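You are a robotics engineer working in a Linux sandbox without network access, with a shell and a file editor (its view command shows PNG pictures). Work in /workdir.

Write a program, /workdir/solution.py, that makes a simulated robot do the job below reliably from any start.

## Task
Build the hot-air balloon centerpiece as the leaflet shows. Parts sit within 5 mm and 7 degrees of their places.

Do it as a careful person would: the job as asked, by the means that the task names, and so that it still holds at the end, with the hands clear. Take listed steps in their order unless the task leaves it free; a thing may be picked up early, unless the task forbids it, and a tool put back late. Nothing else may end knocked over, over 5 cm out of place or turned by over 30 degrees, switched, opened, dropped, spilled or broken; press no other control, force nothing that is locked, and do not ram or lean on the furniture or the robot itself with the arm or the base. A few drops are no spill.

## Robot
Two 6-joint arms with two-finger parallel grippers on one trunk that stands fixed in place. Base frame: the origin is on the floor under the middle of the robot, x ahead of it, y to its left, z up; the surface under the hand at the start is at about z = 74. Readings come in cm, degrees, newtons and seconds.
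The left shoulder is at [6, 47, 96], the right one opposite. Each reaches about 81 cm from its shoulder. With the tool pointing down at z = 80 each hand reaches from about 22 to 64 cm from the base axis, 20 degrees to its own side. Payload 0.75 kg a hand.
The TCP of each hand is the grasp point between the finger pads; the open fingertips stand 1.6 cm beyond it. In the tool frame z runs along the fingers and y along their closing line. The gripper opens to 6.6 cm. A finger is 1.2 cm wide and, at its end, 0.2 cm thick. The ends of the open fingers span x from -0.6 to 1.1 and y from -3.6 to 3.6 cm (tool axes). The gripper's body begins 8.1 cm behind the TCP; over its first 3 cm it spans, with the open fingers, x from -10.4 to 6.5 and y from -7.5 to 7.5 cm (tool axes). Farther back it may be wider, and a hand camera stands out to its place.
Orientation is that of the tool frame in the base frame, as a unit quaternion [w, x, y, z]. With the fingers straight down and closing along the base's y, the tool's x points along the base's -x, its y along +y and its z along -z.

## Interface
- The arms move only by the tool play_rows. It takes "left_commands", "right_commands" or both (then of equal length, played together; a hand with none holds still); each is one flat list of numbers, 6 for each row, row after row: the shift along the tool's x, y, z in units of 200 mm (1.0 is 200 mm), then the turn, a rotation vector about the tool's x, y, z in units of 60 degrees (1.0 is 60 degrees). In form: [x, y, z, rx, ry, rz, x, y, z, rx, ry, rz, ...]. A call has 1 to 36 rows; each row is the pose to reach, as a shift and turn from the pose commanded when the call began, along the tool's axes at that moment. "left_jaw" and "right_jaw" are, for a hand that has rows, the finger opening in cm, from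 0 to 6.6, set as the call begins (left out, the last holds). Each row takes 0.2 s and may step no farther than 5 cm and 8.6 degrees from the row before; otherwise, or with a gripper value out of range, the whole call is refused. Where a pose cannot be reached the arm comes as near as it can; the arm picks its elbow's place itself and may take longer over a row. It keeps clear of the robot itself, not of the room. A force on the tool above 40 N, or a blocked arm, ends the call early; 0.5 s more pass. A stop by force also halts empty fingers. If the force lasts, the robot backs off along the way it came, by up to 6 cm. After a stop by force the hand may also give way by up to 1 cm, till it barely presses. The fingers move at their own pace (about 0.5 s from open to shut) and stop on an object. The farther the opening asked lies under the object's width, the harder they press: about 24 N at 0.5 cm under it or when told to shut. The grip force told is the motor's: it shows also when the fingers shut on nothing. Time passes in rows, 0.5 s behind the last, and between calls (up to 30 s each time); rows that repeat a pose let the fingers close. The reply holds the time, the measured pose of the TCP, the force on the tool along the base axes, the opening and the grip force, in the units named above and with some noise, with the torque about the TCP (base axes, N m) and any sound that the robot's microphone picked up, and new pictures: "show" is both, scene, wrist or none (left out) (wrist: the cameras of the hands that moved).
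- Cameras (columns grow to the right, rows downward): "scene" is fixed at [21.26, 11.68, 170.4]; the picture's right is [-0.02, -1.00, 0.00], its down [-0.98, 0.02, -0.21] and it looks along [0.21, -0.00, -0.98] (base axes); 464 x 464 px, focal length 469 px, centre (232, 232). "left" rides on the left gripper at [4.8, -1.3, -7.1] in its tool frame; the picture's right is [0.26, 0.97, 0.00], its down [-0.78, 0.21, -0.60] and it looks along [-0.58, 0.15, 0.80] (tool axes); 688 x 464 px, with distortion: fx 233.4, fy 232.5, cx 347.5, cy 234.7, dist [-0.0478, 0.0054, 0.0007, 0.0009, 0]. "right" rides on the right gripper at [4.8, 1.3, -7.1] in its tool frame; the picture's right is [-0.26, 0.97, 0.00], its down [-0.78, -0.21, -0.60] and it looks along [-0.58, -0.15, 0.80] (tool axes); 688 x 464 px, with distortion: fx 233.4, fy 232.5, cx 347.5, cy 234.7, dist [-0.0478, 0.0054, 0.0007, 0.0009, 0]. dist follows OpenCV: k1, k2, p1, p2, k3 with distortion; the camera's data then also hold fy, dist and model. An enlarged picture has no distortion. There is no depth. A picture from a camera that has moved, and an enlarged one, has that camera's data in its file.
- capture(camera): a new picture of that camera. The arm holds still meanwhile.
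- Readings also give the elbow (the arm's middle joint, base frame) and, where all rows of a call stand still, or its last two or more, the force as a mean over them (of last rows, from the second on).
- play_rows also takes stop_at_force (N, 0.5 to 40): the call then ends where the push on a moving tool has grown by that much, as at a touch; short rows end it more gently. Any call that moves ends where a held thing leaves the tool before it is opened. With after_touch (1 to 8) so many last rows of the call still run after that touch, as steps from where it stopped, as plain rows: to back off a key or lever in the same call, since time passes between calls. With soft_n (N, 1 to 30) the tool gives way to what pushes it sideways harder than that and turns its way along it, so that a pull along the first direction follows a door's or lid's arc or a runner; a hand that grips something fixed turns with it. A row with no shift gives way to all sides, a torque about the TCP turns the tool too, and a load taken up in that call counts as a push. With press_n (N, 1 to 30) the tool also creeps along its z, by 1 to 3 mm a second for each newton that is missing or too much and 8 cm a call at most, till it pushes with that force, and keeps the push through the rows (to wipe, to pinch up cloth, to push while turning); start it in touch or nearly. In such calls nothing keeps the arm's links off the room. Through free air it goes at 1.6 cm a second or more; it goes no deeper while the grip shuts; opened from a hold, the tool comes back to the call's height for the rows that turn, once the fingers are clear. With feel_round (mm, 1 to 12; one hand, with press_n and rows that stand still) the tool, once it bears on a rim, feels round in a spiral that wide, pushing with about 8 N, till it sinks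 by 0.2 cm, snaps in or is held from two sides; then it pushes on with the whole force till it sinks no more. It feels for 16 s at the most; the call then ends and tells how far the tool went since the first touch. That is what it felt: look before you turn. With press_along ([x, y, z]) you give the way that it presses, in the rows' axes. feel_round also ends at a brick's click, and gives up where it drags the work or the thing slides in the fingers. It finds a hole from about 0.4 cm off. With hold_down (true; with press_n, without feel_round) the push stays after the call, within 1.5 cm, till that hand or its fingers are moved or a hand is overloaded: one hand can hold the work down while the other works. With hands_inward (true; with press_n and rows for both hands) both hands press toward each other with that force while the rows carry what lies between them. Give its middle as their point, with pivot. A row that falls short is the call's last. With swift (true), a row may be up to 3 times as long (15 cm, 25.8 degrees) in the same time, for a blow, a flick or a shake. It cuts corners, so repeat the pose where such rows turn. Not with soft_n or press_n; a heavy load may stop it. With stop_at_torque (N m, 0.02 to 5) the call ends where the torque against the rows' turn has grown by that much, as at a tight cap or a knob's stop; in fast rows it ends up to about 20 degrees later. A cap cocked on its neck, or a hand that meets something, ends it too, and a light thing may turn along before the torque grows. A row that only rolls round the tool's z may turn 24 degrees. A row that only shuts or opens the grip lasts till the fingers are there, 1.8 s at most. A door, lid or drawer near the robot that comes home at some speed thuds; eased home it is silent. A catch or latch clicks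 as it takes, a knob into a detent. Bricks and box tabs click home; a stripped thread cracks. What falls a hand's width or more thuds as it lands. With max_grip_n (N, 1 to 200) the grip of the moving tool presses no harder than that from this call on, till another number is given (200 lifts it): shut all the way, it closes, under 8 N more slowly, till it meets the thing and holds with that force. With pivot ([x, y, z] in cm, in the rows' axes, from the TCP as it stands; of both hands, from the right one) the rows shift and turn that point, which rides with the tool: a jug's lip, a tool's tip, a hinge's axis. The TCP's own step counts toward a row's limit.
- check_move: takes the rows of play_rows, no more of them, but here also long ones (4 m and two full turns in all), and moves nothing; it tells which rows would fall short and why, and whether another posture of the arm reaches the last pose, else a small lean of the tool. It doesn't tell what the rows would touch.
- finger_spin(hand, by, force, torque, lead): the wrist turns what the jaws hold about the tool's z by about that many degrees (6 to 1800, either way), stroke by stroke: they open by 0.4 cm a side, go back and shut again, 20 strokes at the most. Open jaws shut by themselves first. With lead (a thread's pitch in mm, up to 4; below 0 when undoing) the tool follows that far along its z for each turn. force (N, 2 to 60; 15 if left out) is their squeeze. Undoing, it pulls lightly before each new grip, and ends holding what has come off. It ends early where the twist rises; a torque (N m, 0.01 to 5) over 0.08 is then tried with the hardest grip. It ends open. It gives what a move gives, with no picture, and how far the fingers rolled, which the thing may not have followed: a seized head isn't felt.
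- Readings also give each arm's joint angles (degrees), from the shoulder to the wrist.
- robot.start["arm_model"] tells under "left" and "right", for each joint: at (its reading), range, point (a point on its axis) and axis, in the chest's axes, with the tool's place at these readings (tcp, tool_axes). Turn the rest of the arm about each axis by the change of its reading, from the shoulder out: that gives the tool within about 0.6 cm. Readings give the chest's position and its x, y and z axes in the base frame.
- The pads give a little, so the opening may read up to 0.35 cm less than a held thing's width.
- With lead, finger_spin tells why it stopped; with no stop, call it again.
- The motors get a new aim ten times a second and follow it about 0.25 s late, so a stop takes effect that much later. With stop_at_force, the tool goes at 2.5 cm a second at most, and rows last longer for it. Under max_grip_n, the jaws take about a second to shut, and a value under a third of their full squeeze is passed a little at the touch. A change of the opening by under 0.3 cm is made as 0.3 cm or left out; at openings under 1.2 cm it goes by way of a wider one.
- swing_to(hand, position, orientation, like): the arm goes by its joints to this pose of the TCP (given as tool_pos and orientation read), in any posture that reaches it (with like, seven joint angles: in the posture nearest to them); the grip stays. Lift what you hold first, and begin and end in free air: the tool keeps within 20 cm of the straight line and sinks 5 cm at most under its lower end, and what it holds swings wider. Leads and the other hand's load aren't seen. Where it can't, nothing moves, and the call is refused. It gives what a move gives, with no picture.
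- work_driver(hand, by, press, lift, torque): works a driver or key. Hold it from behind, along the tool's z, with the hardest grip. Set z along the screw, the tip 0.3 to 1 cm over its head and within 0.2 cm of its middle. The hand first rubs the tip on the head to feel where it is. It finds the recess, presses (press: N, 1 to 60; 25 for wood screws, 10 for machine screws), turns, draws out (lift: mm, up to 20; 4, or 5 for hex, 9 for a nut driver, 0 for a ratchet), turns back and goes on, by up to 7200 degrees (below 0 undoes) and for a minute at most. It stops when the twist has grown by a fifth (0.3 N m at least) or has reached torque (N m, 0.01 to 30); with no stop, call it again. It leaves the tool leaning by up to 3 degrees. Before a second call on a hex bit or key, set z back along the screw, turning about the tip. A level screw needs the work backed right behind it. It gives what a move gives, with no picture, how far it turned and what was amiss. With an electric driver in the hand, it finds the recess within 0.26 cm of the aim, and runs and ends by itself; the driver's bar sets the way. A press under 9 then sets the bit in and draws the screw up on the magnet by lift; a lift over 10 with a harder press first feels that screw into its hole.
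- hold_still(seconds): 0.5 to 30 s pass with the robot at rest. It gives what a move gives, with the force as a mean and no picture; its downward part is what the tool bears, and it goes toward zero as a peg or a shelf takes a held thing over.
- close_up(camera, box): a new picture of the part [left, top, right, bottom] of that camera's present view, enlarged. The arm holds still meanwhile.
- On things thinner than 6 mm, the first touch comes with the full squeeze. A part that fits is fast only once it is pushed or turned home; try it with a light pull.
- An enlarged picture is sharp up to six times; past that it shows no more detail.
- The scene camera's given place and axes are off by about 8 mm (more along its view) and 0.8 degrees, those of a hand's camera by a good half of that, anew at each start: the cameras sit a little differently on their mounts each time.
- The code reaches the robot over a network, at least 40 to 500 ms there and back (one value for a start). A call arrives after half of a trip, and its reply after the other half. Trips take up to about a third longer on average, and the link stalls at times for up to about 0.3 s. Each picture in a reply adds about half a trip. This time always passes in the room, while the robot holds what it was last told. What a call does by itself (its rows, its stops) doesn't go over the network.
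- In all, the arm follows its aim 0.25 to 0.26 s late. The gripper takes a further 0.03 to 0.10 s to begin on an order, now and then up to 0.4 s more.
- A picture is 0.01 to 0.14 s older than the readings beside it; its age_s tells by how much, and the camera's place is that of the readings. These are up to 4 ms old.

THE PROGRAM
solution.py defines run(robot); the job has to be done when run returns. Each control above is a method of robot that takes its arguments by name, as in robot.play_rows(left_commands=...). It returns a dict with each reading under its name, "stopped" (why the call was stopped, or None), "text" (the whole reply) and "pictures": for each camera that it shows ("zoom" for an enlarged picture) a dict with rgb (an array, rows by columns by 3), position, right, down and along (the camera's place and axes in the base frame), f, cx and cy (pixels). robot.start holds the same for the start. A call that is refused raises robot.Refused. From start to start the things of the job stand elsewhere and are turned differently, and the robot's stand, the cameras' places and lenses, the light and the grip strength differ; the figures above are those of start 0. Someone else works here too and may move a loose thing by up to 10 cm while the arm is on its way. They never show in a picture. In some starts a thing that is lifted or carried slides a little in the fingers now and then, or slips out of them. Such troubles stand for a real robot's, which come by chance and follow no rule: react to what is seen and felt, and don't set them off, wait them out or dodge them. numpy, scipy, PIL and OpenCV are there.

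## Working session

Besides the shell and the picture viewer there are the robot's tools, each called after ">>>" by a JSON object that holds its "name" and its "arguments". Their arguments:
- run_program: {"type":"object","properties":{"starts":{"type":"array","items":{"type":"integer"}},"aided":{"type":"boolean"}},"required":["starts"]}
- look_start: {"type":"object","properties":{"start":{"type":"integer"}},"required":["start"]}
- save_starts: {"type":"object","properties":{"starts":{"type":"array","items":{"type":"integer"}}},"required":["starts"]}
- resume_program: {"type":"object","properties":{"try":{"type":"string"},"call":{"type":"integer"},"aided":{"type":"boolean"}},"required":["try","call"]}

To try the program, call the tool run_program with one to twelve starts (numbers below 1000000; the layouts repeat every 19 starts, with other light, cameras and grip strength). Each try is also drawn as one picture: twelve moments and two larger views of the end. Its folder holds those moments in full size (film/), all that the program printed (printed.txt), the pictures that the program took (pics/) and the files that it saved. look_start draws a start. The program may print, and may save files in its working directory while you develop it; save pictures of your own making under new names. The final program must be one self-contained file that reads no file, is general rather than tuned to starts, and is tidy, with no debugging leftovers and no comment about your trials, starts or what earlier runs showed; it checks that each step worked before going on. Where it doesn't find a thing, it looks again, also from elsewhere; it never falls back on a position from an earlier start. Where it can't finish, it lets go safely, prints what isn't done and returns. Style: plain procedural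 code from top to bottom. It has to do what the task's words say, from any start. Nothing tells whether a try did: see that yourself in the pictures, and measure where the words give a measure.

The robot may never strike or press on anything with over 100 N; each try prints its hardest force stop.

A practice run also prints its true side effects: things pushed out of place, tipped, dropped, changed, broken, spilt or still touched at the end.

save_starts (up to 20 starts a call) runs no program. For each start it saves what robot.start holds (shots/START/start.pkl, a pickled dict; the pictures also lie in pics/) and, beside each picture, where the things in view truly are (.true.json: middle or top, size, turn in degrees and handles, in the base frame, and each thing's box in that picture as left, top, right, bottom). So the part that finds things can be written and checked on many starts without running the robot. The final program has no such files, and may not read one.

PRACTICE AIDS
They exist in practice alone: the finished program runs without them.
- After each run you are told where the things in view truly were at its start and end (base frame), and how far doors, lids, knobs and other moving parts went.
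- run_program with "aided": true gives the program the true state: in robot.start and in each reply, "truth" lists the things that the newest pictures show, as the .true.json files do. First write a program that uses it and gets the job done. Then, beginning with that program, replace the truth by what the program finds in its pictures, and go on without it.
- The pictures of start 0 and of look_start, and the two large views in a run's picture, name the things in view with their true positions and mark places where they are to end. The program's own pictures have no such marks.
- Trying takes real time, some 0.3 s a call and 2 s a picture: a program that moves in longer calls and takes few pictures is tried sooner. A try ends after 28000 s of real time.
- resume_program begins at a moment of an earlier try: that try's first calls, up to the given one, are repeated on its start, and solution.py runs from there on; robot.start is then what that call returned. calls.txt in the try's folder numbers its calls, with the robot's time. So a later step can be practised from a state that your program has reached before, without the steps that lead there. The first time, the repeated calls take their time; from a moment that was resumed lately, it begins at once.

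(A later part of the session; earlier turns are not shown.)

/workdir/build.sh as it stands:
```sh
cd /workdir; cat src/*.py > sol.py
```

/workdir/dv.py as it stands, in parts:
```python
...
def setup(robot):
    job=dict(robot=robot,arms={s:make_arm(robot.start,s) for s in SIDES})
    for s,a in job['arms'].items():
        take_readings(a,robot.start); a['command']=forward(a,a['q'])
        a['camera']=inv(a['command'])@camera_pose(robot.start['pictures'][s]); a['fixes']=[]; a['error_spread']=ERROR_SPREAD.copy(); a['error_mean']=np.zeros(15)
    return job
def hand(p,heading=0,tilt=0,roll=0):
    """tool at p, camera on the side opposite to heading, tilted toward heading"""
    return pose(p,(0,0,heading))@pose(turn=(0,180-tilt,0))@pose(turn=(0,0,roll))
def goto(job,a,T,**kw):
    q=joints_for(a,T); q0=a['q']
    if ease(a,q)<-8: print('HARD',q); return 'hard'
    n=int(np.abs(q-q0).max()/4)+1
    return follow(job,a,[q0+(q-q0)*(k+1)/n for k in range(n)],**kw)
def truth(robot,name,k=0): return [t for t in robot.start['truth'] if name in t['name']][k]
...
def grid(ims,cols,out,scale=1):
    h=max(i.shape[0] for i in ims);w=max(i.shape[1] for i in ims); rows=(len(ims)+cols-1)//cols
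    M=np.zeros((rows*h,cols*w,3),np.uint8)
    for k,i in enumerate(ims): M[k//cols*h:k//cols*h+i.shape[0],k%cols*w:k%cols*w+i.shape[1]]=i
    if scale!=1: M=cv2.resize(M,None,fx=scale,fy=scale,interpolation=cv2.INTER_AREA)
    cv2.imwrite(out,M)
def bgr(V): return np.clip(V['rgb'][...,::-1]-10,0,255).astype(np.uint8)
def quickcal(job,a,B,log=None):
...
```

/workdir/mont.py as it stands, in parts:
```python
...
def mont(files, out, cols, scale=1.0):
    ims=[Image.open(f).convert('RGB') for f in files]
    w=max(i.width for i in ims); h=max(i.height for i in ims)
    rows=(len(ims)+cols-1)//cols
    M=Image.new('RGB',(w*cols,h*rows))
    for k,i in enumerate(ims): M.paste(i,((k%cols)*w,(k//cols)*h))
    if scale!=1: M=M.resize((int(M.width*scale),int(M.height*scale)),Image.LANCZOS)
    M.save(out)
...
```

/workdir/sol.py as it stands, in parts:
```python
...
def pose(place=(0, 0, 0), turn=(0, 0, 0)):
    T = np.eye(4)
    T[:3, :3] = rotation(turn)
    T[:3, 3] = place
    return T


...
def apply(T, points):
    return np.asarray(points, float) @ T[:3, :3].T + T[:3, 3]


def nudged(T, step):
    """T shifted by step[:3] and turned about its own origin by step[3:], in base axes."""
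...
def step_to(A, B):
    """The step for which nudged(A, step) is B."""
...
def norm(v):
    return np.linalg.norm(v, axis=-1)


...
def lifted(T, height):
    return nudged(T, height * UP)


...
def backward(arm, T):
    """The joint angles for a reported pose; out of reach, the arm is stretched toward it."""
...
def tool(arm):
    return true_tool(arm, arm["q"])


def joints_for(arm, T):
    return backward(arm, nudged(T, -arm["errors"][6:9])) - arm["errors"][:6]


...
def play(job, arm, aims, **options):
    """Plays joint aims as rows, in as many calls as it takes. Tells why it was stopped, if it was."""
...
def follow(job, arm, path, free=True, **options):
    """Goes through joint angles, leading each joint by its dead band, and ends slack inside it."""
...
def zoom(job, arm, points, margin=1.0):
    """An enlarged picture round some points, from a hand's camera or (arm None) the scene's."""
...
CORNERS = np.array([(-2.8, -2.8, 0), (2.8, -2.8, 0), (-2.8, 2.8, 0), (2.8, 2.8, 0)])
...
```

```bash
cd /workdir && cat dv.py && cat solution.py && cat last.sh && cat mont.py
```

```text
import pickle,json,sys,os
from sol import *
np.set_printoptions(precision=2,suppress=True,linewidth=220)
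def setup(robot):
    job=dict(robot=robot,arms={s:make_arm(robot.start,s) for s in SIDES})
    for s,a in job['arms'].items():
        take_readings(a,robot.start); a['command']=forward(a,a['q'])
        a['camera']=inv(a['command'])@camera_pose(robot.start['pictures'][s]); a['fixes']=[]; a['error_spread']=ERROR_SPREAD.copy(); a['error_mean']=np.zeros(15)
    return job
def hand(p,heading=0,tilt=0,roll=0):
    """tool at p, camera on the side opposite to heading, tilted toward heading"""
    return pose(p,(0,0,heading))@pose(turn=(0,180-tilt,0))@pose(turn=(0,0,roll))
def goto(job,a,T,**kw):
    q=joints_for(a,T); q0=a['q']
    if ease(a,q)<-8: print('HARD',q); return 'hard'
    n=int(np.abs(q-q0).max()/4)+1
    return follow(job,a,[q0+(q-q0)*(k+1)/n for k in range(n)],**kw)
def truth(robot,name,k=0): return [t for t in robot.start['truth'] if name in t['name']][k]
def draw(V,E,good=None,scale=1,im=None):
    if im is None: im=cv2.resize(np.clip(V['rgb'][...,::-1]-10,0,255).astype(np.uint8),None,fx=scale,fy=scale,interpolation=cv2.INTER_CUBIC)
    for i,u in enumerate(project(V,E[:,:3])):
        cv2.circle(im,tuple(int(v) for v in np.clip(((u+0.5)*scale-0.5)*16,-1e6,1e6)),18,(0,255,0) if good is None or good[i] else (255,0,255),-1,cv2.LINE_AA,4)
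    return im
def grid(ims,cols,out,scale=1):
    h=max(i.shape[0] for i in ims);w=max(i.shape[1] for i in ims); rows=(len(ims)+cols-1)//cols
    M=np.zeros((rows*h,cols*w,3),np.uint8)
    for k,i in enumerate(ims): M[k//cols*h:k//cols*h+i.shape[0],k%cols*w:k%cols*w+i.shape[1]]=i
    if scale!=1: M=cv2.resize(M,None,fx=scale,fy=scale,interpolation=cv2.INTER_AREA)
    cv2.imwrite(out,M)
def bgr(V): return np.clip(V['rgb'][...,::-1]-10,0,255).astype(np.uint8)
def quickcal(job,a,B,log=None):
    ser=dict(pose=B.copy(),expected=B.copy(),spread=0.05); c=B[:3,3]
    az=np.degrees(np.arctan2(*(c-a['shoulder'])[1::-1]))
    for k,(z,tilt,head,roll) in enumerate([(93,10,0,0),(91,5,0,90),(91,5,0,-90),(89,25,0,0),(90,20,70,0),(90,20,-70,0),(98,10,0,0),(88,0,0,0)]):
        T=hand(c,az+head,tilt,roll)@pose((-1.5,0,-(z-78)))
        goto(job,a,T); V=zoom(job,a,apply(B,BASKET_EDGES[:,:3]),2.5 if k==0 else 1)
        m,T=search(V,basket_model,ser['pose'],3 if k<2 else 1.5,(-5,0,5)); f=fit_pose([V],basket_model,T,[1,1,1,5,5,5],(20,12,8,4,3))
        if log is not None: log.append(f"{a['side']} {m:.2f} {f['share']:.2f} {step_to(B,f['pose'])}")
        if f['share']>0.5: add_fix(a,V,f,ser); calibrate(a)
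    if log is not None: log.append(str(a['errors']))
def ortho(V,O,u,v,ur,vr,s=50,gain=1.0,step=1):
    a=np.arange(ur[0],ur[1],1/s); b=np.arange(vr[1],vr[0],-1/s)
    P=np.array(O)+a[None,:,None]*np.array(u)+b[:,None,None]*np.array(v)
    im=np.clip((sample(V['rgb'],project(V,P))[...,::-1]-10)*gain,0,255).astype(np.uint8).copy(); ov=im.copy()
    for x in np.arange(np.ceil(ur[0]),ur[1],step):
        X=int(round((x-ur[0])*s)); cv2.line(ov,(X,0),(X,im.shape[0]),(255,255,0)); cv2.putText(im,f'{x:g}',(X+2,12),0,0.4,(0,255,255))
    for y in np.arange(np.ceil(vr[0]),vr[1],step):
        Y=int(round((vr[1]-y)*s)); cv2.line(ov,(0,Y),(im.shape[1],Y),(255,255,0)); cv2.putText(im,f'{y:g}',(2,Y-2),0,0.4,(0,255,255))
    return cv2.addWeighted(im,0.7,ov,0.3,0)
import sys; sys.path.insert(0,'/workdir')
from dv import *
def run(robot):
    job=setup(robot); L,R=job['arms']['left'],job['arms']['right']; log=[]; out={}
    t=truth(robot,'basket'); B=pose(t['centre'],(0,0,t['yaw']))@pose((0,1.85,2))
    def snap(a,tag,pts,m):
        V=zoom(job,a,pts,m); V['tool']=tool(a); V['gap']=a['gap']; V['tools']={s:tool(x) for s,x in job['arms'].items()}; V['side']=a['side'] if a else None; out.setdefault(tag,[]).append(V)
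    def look(a,tag,c,d,head,tilt,m,roll=0):
        T=hand(c,head,tilt,roll)@pose((-1.0,0,-d))
        if goto(job,a,T) is None: snap(a,tag,c,m)
    goto(job,L,hand((30,38,106))); quickcal(job,R,B,log)
    goto(job,R,hand((34,-10,100),30))
    for g in (6.6,5,3,1.5,0):
        follow(job,R,[R['q']]*4,right_jaw=g); snap(R,'finger_r',apply(tool(R),[(0,0,0)]),12)
    follow(job,R,[R['q']]*4,right_jaw=6.6)
    c=np.array([48,-17.5,82]); 
    look(R,'balloon',c,18,30,10,7); look(R,'balloon',c+[0,0,5.9],8,30,15,3); look(R,'balloon',c,17,20,50,8); look(R,'balloon',c-[0,0,2],17,10,65,9)
    goto(job,R,hand((34,-20,98),30))
    c=np.array([33.9,-20.9,75.5])
    look(R,'collar',c,12,30,0,6); look(R,'collar',c,12,60,30,6); look(R,'collar',c,13,90,58,6)
    goto(job,R,hand((30,-38,106)))
    quickcal(job,L,B,log)
    look(L,'basket',B[:3,3],8,-60,0,5); look(L,'basket',B[:3,3]+[2,0,0],9,0,0,5)
    c=np.array([32.4,16.2,76])
    look(L,'cup',c,10,-50,0,3); look(L,'cup',c,10,-70,30,3); look(L,'cup',c,11,-90,55,3)
    goto(job,L,hand((34,20,98),-30))
    for g in (6.6,5,3,1.5,0):
        follow(job,L,[L['q']]*4,left_jaw=g); snap(L,'finger_l',apply(tool(L),[(0,0,0)]),12)
    follow(job,L,[L['q']]*4,left_jaw=6.6)
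    c=np.array([41.5,24,80])
    look(L,'straws',c,13,-30,0,7); look(L,'straws',c,14,-30,35,7); look(L,'straws',c,14,0,55,7); look(L,'straws',c,13,-30,0,7,90)
    goto(job,L,hand((42,18,97),-30))
    c=np.array([52.5,16.3,77.5])
    look(L,'signs',c,11,-30,10,7); look(L,'signs',c,11,-35,10,7,60); look(L,'signs',c,11,-35,10,7,-60); look(L,'signs',c,13,0,35,7)
    snap(L,'star',[(52.5,19.8,78)],3); snap(L,'board',[(52.5,13.2,78.5)],3.5)
    goto(job,L,hand((42,18,97),-30))
    goto(job,L,hand((36,6,98),-90,10)); goto(job,R,hand((36,-10,99),90,55))
    for roll in (0,90):
        for g in (6.6,0):
            goto(job,L,hand((36,6,98),-90,0,roll),left_jaw=g); follow(job,L,[L['q']]*4); snap(R,'other',apply(tool(L),[(0,0,-4)]),9)
    for v in out.values():
        for V in v: V['blurred']={}
    pickle.dump(out,open('out.pkl','wb')); open('log.txt','w').write('\n'.join(log))
ls -d /workdir/runs/* | sort | tail -${1:-1}
import sys
from PIL import Image
def mont(files, out, cols, scale=1.0):
    ims=[Image.open(f).convert('RGB') for f in files]
    w=max(i.width for i in ims); h=max(i.height for i in ims)
    rows=(len(ims)+cols-1)//cols
    M=Image.new('RGB',(w*cols,h*rows))
    for k,i in enumerate(ims): M.paste(i,((k%cols)*w,(k//cols)*h))
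    if scale!=1: M=M.resize((int(M.width*scale),int(M.height*scale)),Image.LANCZOS)
    M.save(out)
if __name__=='__main__':
    mont(sys.argv[4:], sys.argv[1], int(sys.argv[2]), float(sys.argv[3]))
```

View /workdir/start0/pics/000_scene.png

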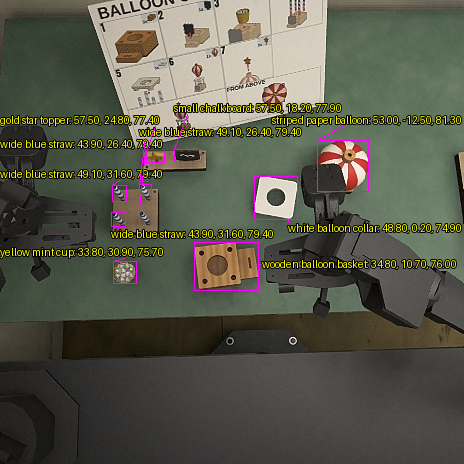

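```bash
cd /workdir && cat > tmp/v1.py <<'E'
import sys; sys.path.insert(0,'/workdir')
from dv import *
out=pickle.load(open('runs/009_start14/out.pkl','rb'))
for k,v in out.items(): print(k,len(v))
grid([bgr(V) for k in ('balloon','collar','cup','straws','signs') for V in out[k]][:18],4,'tmp/a.png',0.62)
grid([bgr(V) for k in ('finger_l','finger_r','other') for V in out[k]],4,'tmp/b.png',0.62)
E
python3 tmp/v1.py; ls pics tmp | head -80
```

```text
finger_r 5
balloon 4
collar 3
basket 2
cup 3
finger_l 5
straws 4
signs 4
star 1
board 1
other 4
pics:

tmp:
a.png
b.png
cal1.pkl
m0.png
m1.png
m2.png
p.png
p1.png
p2.png
v1.py
```

View /workdir/tmp/a.png

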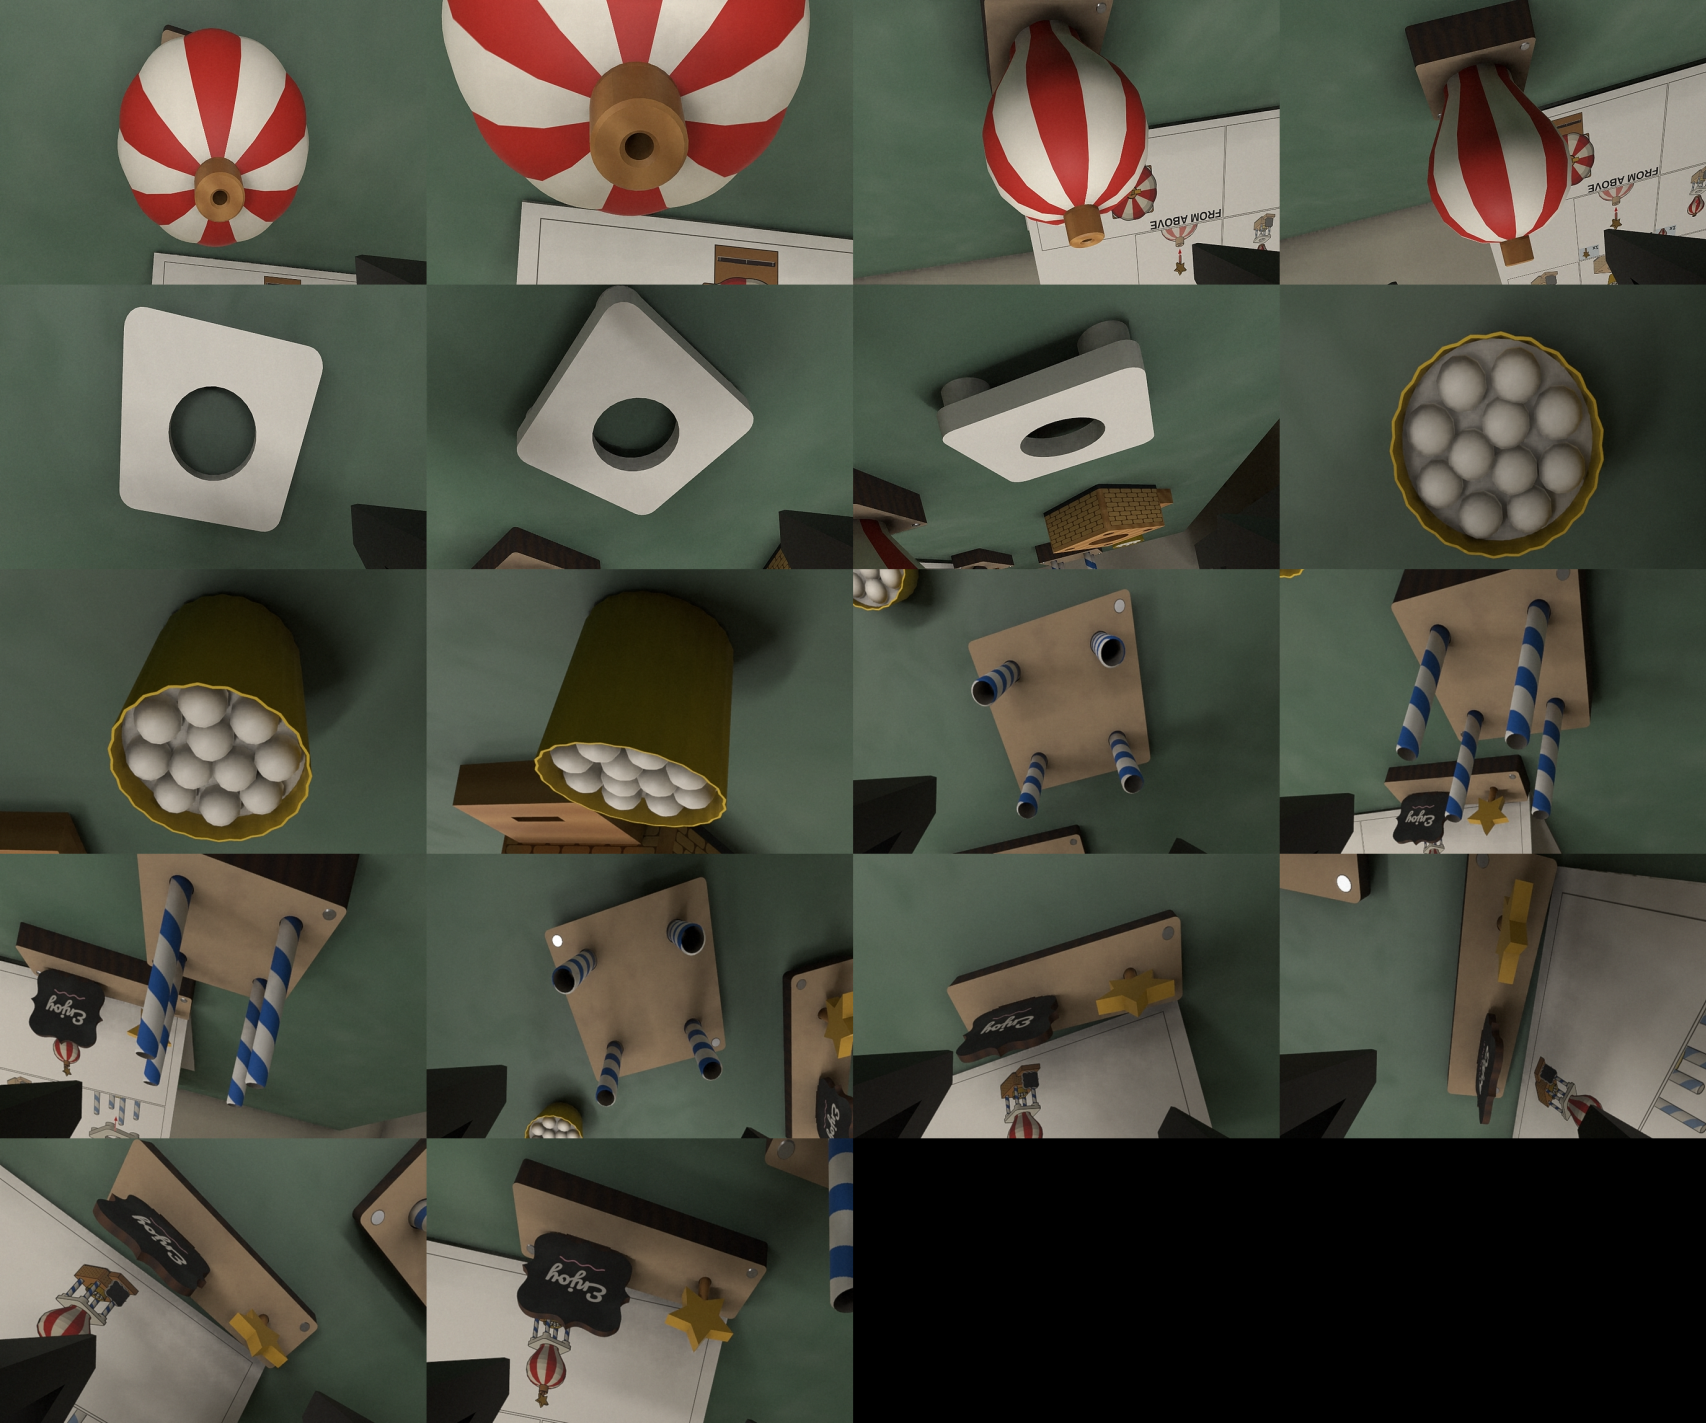

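View /workdir/tmp/b.png

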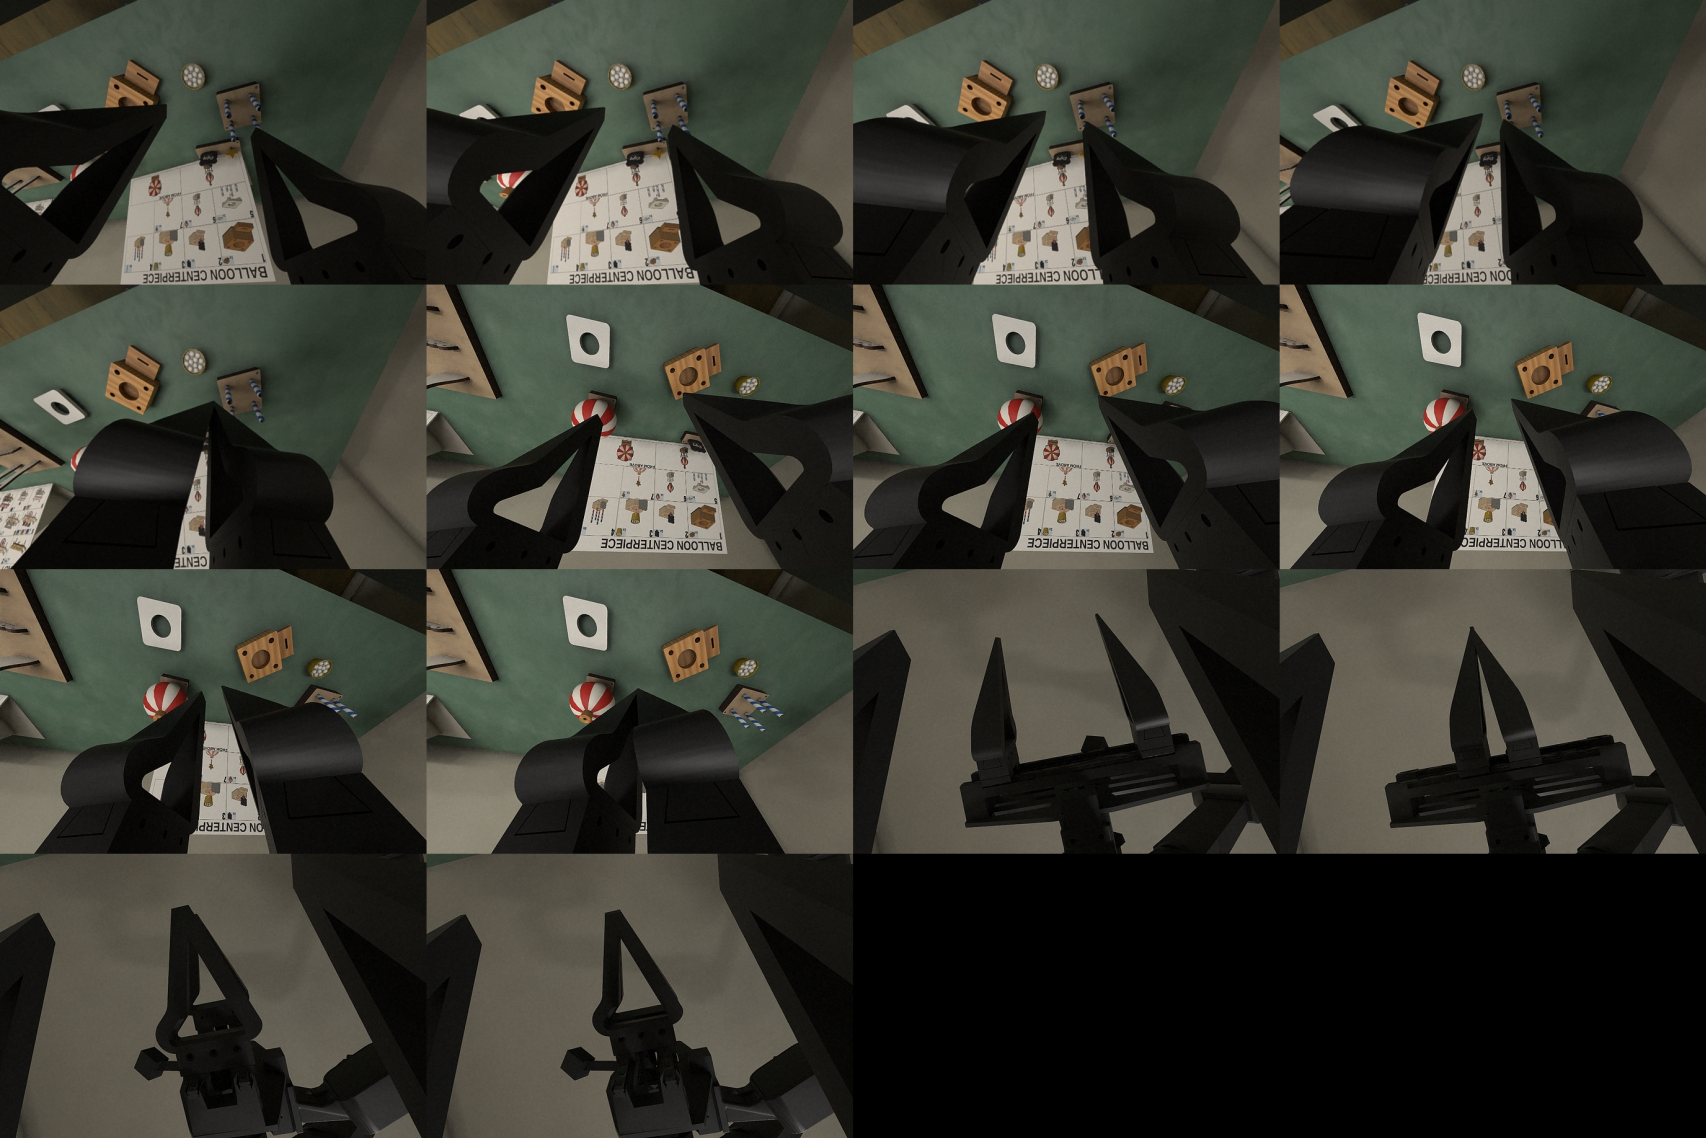

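```bash
cd /workdir && cat >> dv.py <<'E'
LOG=[]
def log(*a):
    with open('log.txt','a') as f: f.write(' '.join(str(x) for x in a)+'\n')
def save(job,name):
    pickle.dump({k:v for k,v in job.items() if k not in ('robot','reply')},open(name+'.job','wb')); log('SAVED',name,'t',job['reply']['t'])
def load(robot,path):
    job=pickle.load(open(path,'rb')); job['robot']=robot; job['reply']=robot.start; return job
def line_to(job,a,T,step=0.5,free=True,**kw):
    A=tool(a); s=step_to(A,T); n=int(max(norm(s[:3])/step,norm(s[3:])/4))+1
    return follow(job,a,[joints_for(a,nudged(A,s*(k+1)/n)) for k in range(n)],free,**kw)
def jaw(job,a,g,**kw):
    kw[a['side']+'_jaw']=g
    return play(job,a,[backward(a,a['command'])]*6,**kw)
def tr(reply,name): return [(t['centre'],t['yaw'],t.get('tilt')) for t in reply.get('truth',[]) if name in t['name']]
N=[0]
def shot(job,a,pts,m,tag):
    name=a['side'] if a else 'scene'; rb=job['robot']; keep={}
    class W:
        start=job.get('start',rb.start)
        def close_up(s,**k): keep['r']=rb.close_up(**k); return keep['r']
    V=zoom(dict(robot=W()),a,pts,m); V['truth']=keep['r'].get('truth'); V['tools']={s:tool(x) for s,x in job['arms'].items()}
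    N[0]+=1; cv2.imwrite(f'v{N[0]:02d}_{tag}.png',bgr(V)); pickle.dump(V,open(f'v{N[0]:02d}_{tag}.pkl','wb')); return V
def state(job,a):
    r=job['reply']; s=a['side']
    return f"t {r['t']} tool {tool(a)[:3,3]} F {r[s+'_contact_force']} gap {r[s+'_finger_gap']} grip {r[s+'_grip_force']} stopped {r['stopped']}"
E
python3 - <<'E'
import json,glob
for s in range(19):
    T=json.load(open(glob.glob(f'/workdir/shots/{s}/pics/*scene.true.json')[0]))
    T=T if isinstance(T,list) else T['things']
    d={t['name'].split()[-1]:(t['centre'][:2],t.get('yaw')) for t in T if t['name'].split()[-1] in('basket','cup','collar','balloon','chalkboard')}
    print(s,d)
E
```

```text
0 {'basket': ([34.8, 10.7], 6.0), 'cup': ([33.8, 30.9], 61.0), 'collar': ([48.8, 0.2], 168.0), 'balloon': ([53.0, -12.5], -90.0), 'chalkboard': ([57.5, 18.2], -90.0)}
1 {'basket': ([51.8, -1.3], 145.0), 'cup': ([37.8, -8.0], -119.0), 'collar': ([30.7, 12.3], 131.0), 'balloon': ([48.0, -17.5], -90.0), 'chalkboard': ([52.5, 13.2], -90.0)}
2 {'basket': ([32.9, 8.5], 166.0), 'cup': ([51.7, 30.6], 6.0), 'collar': ([47.7, 0.2], 138.0), 'balloon': ([48.0, -17.5], -90.0), 'chalkboard': ([52.5, 13.2], -90.0)}
3 {'basket': ([40.9, 12.9], 53.0), 'cup': ([35.3, 32.7], 68.0), 'collar': ([40.0, -7.9], -129.0), 'balloon': ([53.0, -12.5], -90.0), 'chalkboard': ([57.5, 18.2], -90.0)}
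4 {'basket': ([35.7, 8.7], 97.0), 'cup': ([47.8, 0.3], -152.0), 'collar': ([34.0, -27.5], 76.0), 'balloon': ([48.0, -17.5], -90.0), 'chalkboard': ([52.5, 13.2], -90.0)}
5 {'basket': ([35.8, 3.2], -99.0), 'cup': ([58.8, 18.6], 1.0), 'collar': ([35.2, -24.0], -129.0), 'balloon': ([48.0, -17.5], -90.0), 'chalkboard': ([52.5, 13.2], -90.0)}
6 {'basket': ([39.3, 10.9], 96.0), 'cup': ([45.0, 22.2], -169.0), 'collar': ([32.1, -6.6], 143.0), 'balloon': ([48.0, -7.5], -90.0), 'chalkboard': ([52.5, 23.2], -90.0)}
7 {'basket': ([47.2, 22.8], 180.0), 'cup': ([49.8, 5.6], 157.0), 'collar': ([38.6, -6.3], 114.0), 'balloon': ([53.0, -7.5], -90.0), 'chalkboard': ([57.5, 23.2], -90.0)}
8 {'basket': ([46.5, 12.2], 22.0), 'cup': ([41.4, -1.4], -83.0), 'collar': ([38.0, -12.7], -45.0), 'balloon': ([53.0, -12.5], -90.0), 'chalkboard': ([57.5, 18.2], -90.0)}
9 {'basket': ([37.5, 4.6], -97.0), 'cup': ([48.7, -6.9], 138.0), 'collar': ([34.0, -19.9], -80.0), 'balloon': ([48.0, -17.5], -90.0), 'chalkboard': ([52.5, 13.2], -90.0)}
10 {'basket': ([46.8, 1.4], -107.0), 'cup': ([31.5, 16.5], -106.0), 'collar': ([33.4, -19.7], 65.0), 'balloon': ([48.0, -17.5], -90.0), 'chalkboard': ([52.5, 13.2], -90.0)}
11 {'basket': ([49.0, -1.0], 132.0), 'cup': ([37.2, -9.0], -101.0), 'collar': ([32.1, -18.8], -134.0), 'balloon': ([48.0, -17.5], -90.0), 'chalkboard': ([52.5, 13.2], -90.0)}
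12 {'basket': ([47.6, 2.8], 70.0), 'cup': ([33.5, 0.3], 133.0), 'collar': ([31.7, -17.7], 168.0), 'balloon': ([48.0, -17.5], -90.0), 'chalkboard': ([52.5, 13.2], -90.0)}
13 {'basket': ([41.6, 7.7], -11.0), 'cup': ([52.3, -2.6], -98.0), 'collar': ([35.9, -25.2], -92.0), 'balloon': ([48.0, -17.5], -90.0), 'chalkboard': ([52.5, 13.2], -90.0)}
14 {'basket': ([32.9, 2.3], -140.0), 'cup': ([32.4, 16.2], 165.0), 'collar': ([33.9, -20.9], 95.0), 'balloon': ([48.0, -17.5], -90.0), 'chalkboard': ([52.5, 13.2], -90.0)}
15 {'basket': ([42.4, 2.6], 9.0), 'cup': ([58.0, 28.0], -167.0), 'collar': ([35.5, -26.1], 8.0), 'balloon': ([48.0, -17.5], -90.0), 'chalkboard': ([52.5, 13.2], -90.0)}
16 {'basket': ([35.6, -2.0], -51.0), 'cup': ([49.4, 4.0], -139.0), 'collar': ([36.4, -21.1], -167.0), 'balloon': ([48.0, -17.5], -90.0), 'chalkboard': ([52.5, 13.2], -90.0)}
17 {'basket': ([50.3, 4.2], -45.0), 'cup': ([48.5, 16.0], 67.0), 'collar': ([33.3, -0.5], 16.0), 'balloon': ([53.0, -12.5], -90.0), 'chalkboard': ([57.5, 18.2], -90.0)}
18 {'basket': ([51.7, 3.4], 111.0), 'cup': ([44.7, 16.6], -17.0), 'collar': ([34.8, -11.9], 150.0), 'balloon': ([53.0, -12.5], -90.0), 'chalkboard': ([57.5, 18.2], -90.0)}
```

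```bash
cd /workdir && sh build.sh && cat > solution.py <<'E'
import sys; sys.path.insert(0,'/workdir')
from dv import *
def run(robot):
    job=setup(robot); job['start']=robot.start; L,R=job['arms']['left'],job['arms']['right']; lg=[]
    t=truth(robot,'basket'); B=pose(t['centre'],(0,0,t['yaw']))@pose((0,1.85,2)); job['B']=B
    goto(job,L,hand((30,38,106))); quickcal(job,R,B,lg)
    goto(job,R,hand((30,-30,104)))
    quickcal(job,L,B,lg); log('\n'.join(lg))
    save(job,'cal')
    goto(job,L,hand((38.9,21.4,92),-30),left_jaw=2.6)
    V=shot(job,L,[(41.5,24,80)],7,'straws'); log(V['truth'])
    c=[t for t in V['truth'] if 'straw' in t['name']]; c=min(c,key=lambda t:t['centre'][0]+t['centre'][1])
    p=np.array(c['centre'])+[0,0,4.8]
    G=hand(p+[0,0,-0.5],-30)@pose((-0.3,0,0))
    line_to(job,L,lifted(G,3)); log(step_to(lifted(G,3),tool(L)))
    line_to(job,L,G); log(step_to(G,tool(L)))
    shot(job,L,apply(tool(L),[(0,0,0),(0,0,9)]),2.5,'pre')
    save(job,'pre')
    jaw(job,L,0,max_grip_n=10); log(state(job,L))
    V=shot(job,L,apply(tool(L),[(0,0,0),(0,0,9)]),2.5,'shut'); log(V['truth'])
    line_to(job,L,lifted(G,13),free=False); log(state(job,L))
    V=shot(job,L,apply(tool(L),[(0,0,0),(0,0,9)]),2.5,'up'); log(V['truth'],tool(L))
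    H=apply(B,CORNERS); log(H)
    h=H[np.argmax(H[:,1]-H[:,0])]
    A=hand(h+[0,0,9.1+1.5],-30)@pose((-0.3,0,0))
    goto(job,L,lifted(A,7)); line_to(job,L,A); log(step_to(A,tool(L)))
    V=shot(job,L,apply(tool(L),[(0,0,0),(0,0,9)]),2.5,'over'); log(V['truth'],tool(L))
    goto(job,R,hand(h+[0,0,4],60,50)@pose((-1,0,-14)))
    V=shot(job,R,[h,h+[0,0,12]],2.5,'side')
    V=shot(job,R,[h,h+[0,0,2]],1,'side')
    V=shot(job,L,[h,h+[0,0,2]],1,'own')
    save(job,'over')
E
echo
```

```text
(no output)
```

>>> {"name": "run_program", "arguments": {"starts": [5], "aided": true}}

```text
start 5: the program ran to its end; ended at 153 s after 53 calls; force stops 0; side effects: balloon straw is still touched; picture: runs/010_start5/film.png
truly, at the start (base frame, cm): wooden balloon basket middle [35.8, 3.2, 76.0], turned -99.0 degrees; yellow mint cup middle [58.8, 18.6, 75.7], turned 1.0 degrees; wide blue straw middle [38.9, 26.6, 79.4], turned -90.0 degrees; wide blue straw middle [44.1, 26.6, 79.4], turned -90.0 degrees; wide blue straw middle [38.9, 21.4, 79.4], turned -90.0 degrees; wide blue straw middle [44.1, 21.4, 79.4], turned -90.0 degrees; white balloon collar middle [35.2, -24.0, 74.9], turned -129.0 degrees; striped paper balloon middle [48.0, -17.5, 81.3], turned -90.0 degrees; gold star topper middle [52.5, 19.8, 77.4], turned -90.0 degrees; small chalkboard middle [52.5, 13.2, 77.9], turned -90.0 degrees
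truly, at the end (base frame, cm): wooden balloon basket middle [35.8, 3.2, 76.0], turned -99.0 degrees; yellow mint cup middle [58.8, 18.6, 75.7], turned 1.0 degrees; wide blue straw middle [38.9, 26.6, 79.4], turned -90.0 degrees; wide blue straw middle [44.1, 26.6, 79.4], turned -90.0 degrees; wide blue straw middle [35.1, 6.1, 84.1], turned -88.0 degrees; wide blue straw middle [44.1, 21.4, 79.4], turned -90.0 degrees; white balloon collar middle [35.2, -24.0, 74.9], turned -129.0 degrees; striped paper balloon middle [48.0, -17.5, 81.3], turned -90.0 degrees; gold star topper middle [52.5, 19.8, 77.4], turned -90.0 degrees; small chalkboard middle [52.5, 13.2, 77.9], turned -90.0 degrees; leaflet middle [77.1, 3.2, 87.3], turned -89.0 degrees
HARD [ 55.88  67.33  11.66   1.71 104.57  -0.24]
```

```bash
cd /workdir && cat > lv.sh <<'E'
# montage of v*.png of the newest run
d=${2:-$(sh /workdir/last.sh)}; python3 /workdir/mont.py /workdir/tmp/a.png ${3:-3} ${1:-0.8} $d/v*.png
E
d=$(sh last.sh); cut -c1-900 $d/log.txt; sh lv.sh; tail -15 $d/calls.txt | cut -c1-200
```

```text
right 0.84 0.95 [ 0.12 -2.02 -0.48 -2.63  3.73 -1.78]
right 0.96 0.99 [-0.43 -0.23 -0.04  0.81 -0.11 -0.03]
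right 0.95 0.96 [-0.06  0.03 -0.   -0.36 -0.18 -0.07]
right 0.92 0.92 [ 0.18 -0.   -0.01  0.07 -0.   -0.29]
right 0.91 0.94 [-0.06  0.12  0.09 -0.3  -0.13 -0.23]
right 0.88 0.90 [-0.01 -0.03 -0.    0.19 -0.07 -0.04]
right 0.94 1.00 [-0.04  0.04  0.03 -0.21 -0.08 -0.04]
right 0.96 1.00 [-0.03  0.03  0.03 -0.23 -0.1  -0.12]
[ 1.42  0.33 -0.44 -1.72 -3.46 -0.07 -0.58 -0.25 -0.03  0.25  0.45 -0.36  0.27 -0.56 -0.  ]
left 0.93 0.95 [-0.38  0.79 -0.1   2.03  0.93 -3.85]
left 0.95 0.95 [ 0.16  0.85 -0.02  0.42 -0.52  0.07]
left 0.96 1.00 [ 0.05 -0.04 -0.   -0.28 -0.2  -0.06]
left 0.89 0.87 [ 0.03  0.06 -0.02 -0.02  0.24  0.  ]
left 0.90 0.94 [ 0.1   0.07  0.04  0.12  0.08 -0.07]
left 0.94 0.97 [-0.02 -0.04  0.04 -0.05 -0.26 -0.07]
left 0.97 1.00 [-0.03 -0.04  0.02  0.18 -0.04 -0.06]
left 0.93 0.95 [ 0.   -0.   -0.01  0.05 -0.22 -0.06]
[-0.18  0.46 -0.65  0.12 -1.55  3.5  -0.76 -0.15  0.05  0.08  0.5  -0.02 -0.43 -0.37 -0.08]
SAVED cal t 116.5
[{'name': 'wooden balloon basket', 'centre': [35.8, 3.2, 76.0], 'size': [8.2, 11.9, 4.0], 'yaw': -99.0, 'tilt': 0, 'foot_top_z': [74.0, 78.0]}, {'name': 'yellow mint cup', 'centre': [58.8, 18.6, 75.7], 'size': [4.4, 4.4, 3.4], 'yaw': 1.0, 'tilt': 0, 'foot_top_z': [74.0, 77.4]}, {'name': 'wide blue straw', 'centre': [38.9, 26.6, 79.4], 'size': [1.0, 1.0, 9.6], 'yaw': -90.0, 'tilt': 0, 'foot_top_z': [74.6, 84.2]}, {'name': 'wide blue straw', 'centre': [44.1, 26.6, 79.4], 'size': [1.0, 1.0, 9.6], 'yaw': -90.0, 'tilt': 0, 'foot_top_z': [74.6, 84.2]}, {'name': 'wide blue straw', 'centre': [38.9, 21.4, 79.4], 'size': [1.0, 1.0, 9.6], 'yaw': -90.0, 'tilt': 0, 'foot_top_z': [74.6, 84.2]}, {'name': 'wide blue straw', 'centre': [44.1, 21.4, 79.4], 'size': [1.0, 1.0, 9.6], 'yaw': -90.0, 'tilt': 0, 'foot_top_z': [74.6, 84.2]}, {'name': 'white balloon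 collar', 'centre': [35.2, -24.0, 74.9], 'size': [
[-0.02 -0.08  0.51 -0.53 -0.37 -0.03]
[ 0.21 -0.21  0.15 -0.53 -0.4   0.51]
SAVED pre t 127.7
t 131.2 tool [39.3  21.06 83.85] F [1.0, -0.4, 0.4] gap 0.92 grip 10.0 stopped None
[{'name': 'wooden balloon basket', 'centre': [35.8, 3.2, 76.0], 'size': [8.2, 11.9, 4.0], 'yaw': -99.0, 'tilt': 0, 'foot_top_z': [74.0, 78.0]}, {'name': 'yellow mint cup', 'centre': [58.8, 18.6, 75.7], 'size': [4.4, 4.4, 3.4], 'yaw': 1.0, 'tilt': 0, 'foot_top_z': [74.0, 77.4]}, {'name': 'wide blue straw', 'centre': [38.9, 26.6, 79.4], 'size': [1.0, 1.0, 9.6], 'yaw': -90.0, 'tilt': 0, 'foot_top_z': [74.6, 84.2]}, {'name': 'wide blue straw', 'centre': [44.1, 26.6, 79.4], 'size': [1.0, 1.0, 9.6], 'yaw': -90.0, 'tilt': 0, 'foot_top_z': [74.6, 84.2]}, {'name': 'wide blue straw', 'centre': [38.8, 21.3, 79.4], 'size': [1.0, 1.0, 9.6], 'yaw': -90.0, 'tilt': 1, 'foot_top_z': [74.6, 84.2]}, {'name': 'wide blue straw', 'centre': [44.1, 21.4, 79.4], 'size': [1.0, 1.0, 9.6], 'yaw': -90.0, 'tilt': 0, 'foot_top_z': [74.6, 84.2]}, {'name': 'white balloon collar', 'centre': [35.2, -24.0, 74.9], 'size': [
t 138.1 tool [38.99 21.33 96.42] F [0.2, -0.4, -0.8] gap 0.92 grip 9.9 stopped None
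[{'name': 'wooden balloon basket', 'centre': [35.8, 3.2, 76.0], 'size': [8.2, 11.9, 4.0], 'yaw': -99.0, 'tilt': 0, 'foot_top_z': [74.0, 78.0]}, {'name': 'yellow mint cup', 'centre': [58.8, 18.6, 75.7], 'size': [4.4, 4.4, 3.4], 'yaw': 1.0, 'tilt': 0, 'foot_top_z': [74.0, 77.4]}, {'name': 'wide blue straw', 'centre': [38.9, 26.6, 79.4], 'size': [1.0, 1.0, 9.6], 'yaw': -90.0, 'tilt': 0, 'foot_top_z': [74.6, 84.2]}, {'name': 'wide blue straw', 'centre': [44.1, 26.6, 79.4], 'size': [1.0, 1.0, 9.6], 'yaw': -90.0, 'tilt': 0, 'foot_top_z': [74.6, 84.2]}, {'name': 'wide blue straw', 'centre': [38.6, 21.6, 92.0], 'size': [1.0, 1.0, 9.6], 'yaw': -88.0, 'tilt': 2, 'foot_top_z': [87.1, 96.8]}, {'name': 'wide blue straw', 'centre': [44.1, 21.4, 79.4], 'size': [1.0, 1.0, 9.6], 'yaw': -90.0, 'tilt': 0, 'foot_top_z': [74.6, 84.2]}, {'name': 'white balloon collar', 'centre': [35.2, -24.0, 74.9], 'size': [
 [ 0.5   0.87 -0.   21.24]
 [ 0.   -0.01 -1.   96.45]
 [ 0.    0.    0.    1.  ]]
[[35.3   6.11 78.  ]
 [34.42  0.58 78.  ]
 [40.83  5.24 78.  ]
 [39.95 -0.29 78.  ]]
[-0.02 -0.03 -0.02 -0.04 -0.13 -0.03]
[{'name': 'wooden balloon basket', 'centre': [35.8, 3.2, 76.0], 'size': [8.2, 11.9, 4.0], 'yaw': -99.0, 'tilt': 0, 'foot_top_z': [74.0, 78.0]}, {'name': 'yellow mint cup', 'centre': [58.8, 18.6, 75.7], 'size': [4.4, 4.4, 3.4], 'yaw': 1.0, 'tilt': 0, 'foot_top_z': [74.0, 77.4]}, {'name': 'wide blue straw', 'centre': [38.9, 26.6, 79.4], 'size': [1.0, 1.0, 9.6], 'yaw': -90.0, 'tilt': 0, 'foot_top_z': [74.6, 84.2]}, {'name': 'wide blue straw', 'centre': [44.1, 26.6, 79.4], 'size': [1.0, 1.0, 9.6], 'yaw': -90.0, 'tilt': 0, 'foot_top_z': [74.6, 84.2]}, {'name': 'wide blue straw', 'centre': [35.1, 6.1, 84.1], 'size': [1.0, 1.0, 9.6], 'yaw': -88.0, 'tilt': 3, 'foot_top_z': [79.3, 89.0]}, {'name':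 'wide blue straw', 'centre': [44.1, 21.4, 79.4], 'size': [1.0, 1.0, 9.6], 'yaw': -90.0, 'tilt': 0, 'foot_top_z': [74.6, 84.2]}, {'name': 'white balloon collar', 'centre': [35.2, -24.0, 74.9], 'size': [8
 [ 0.5   0.87 -0.    5.86]
 [-0.    0.   -1.   88.6 ]
 [ 0.    0.    0.    1.  ]]
SAVED over t 151.4
39 121.0 s close_up
40 124.8 s play_rows
41 127.7 s play_rows
42 127.9 s close_up
43 131.2 s play_rows
44 131.4 s close_up
45 138.1 s play_rows
46 138.4 s close_up
47 141.3 s play_rows
48 145.4 s play_rows
49 145.7 s close_up
50 151.4 s play_rows
51 151.7 s close_up
52 152.1 s close_up
53 152.5 s close_up
```

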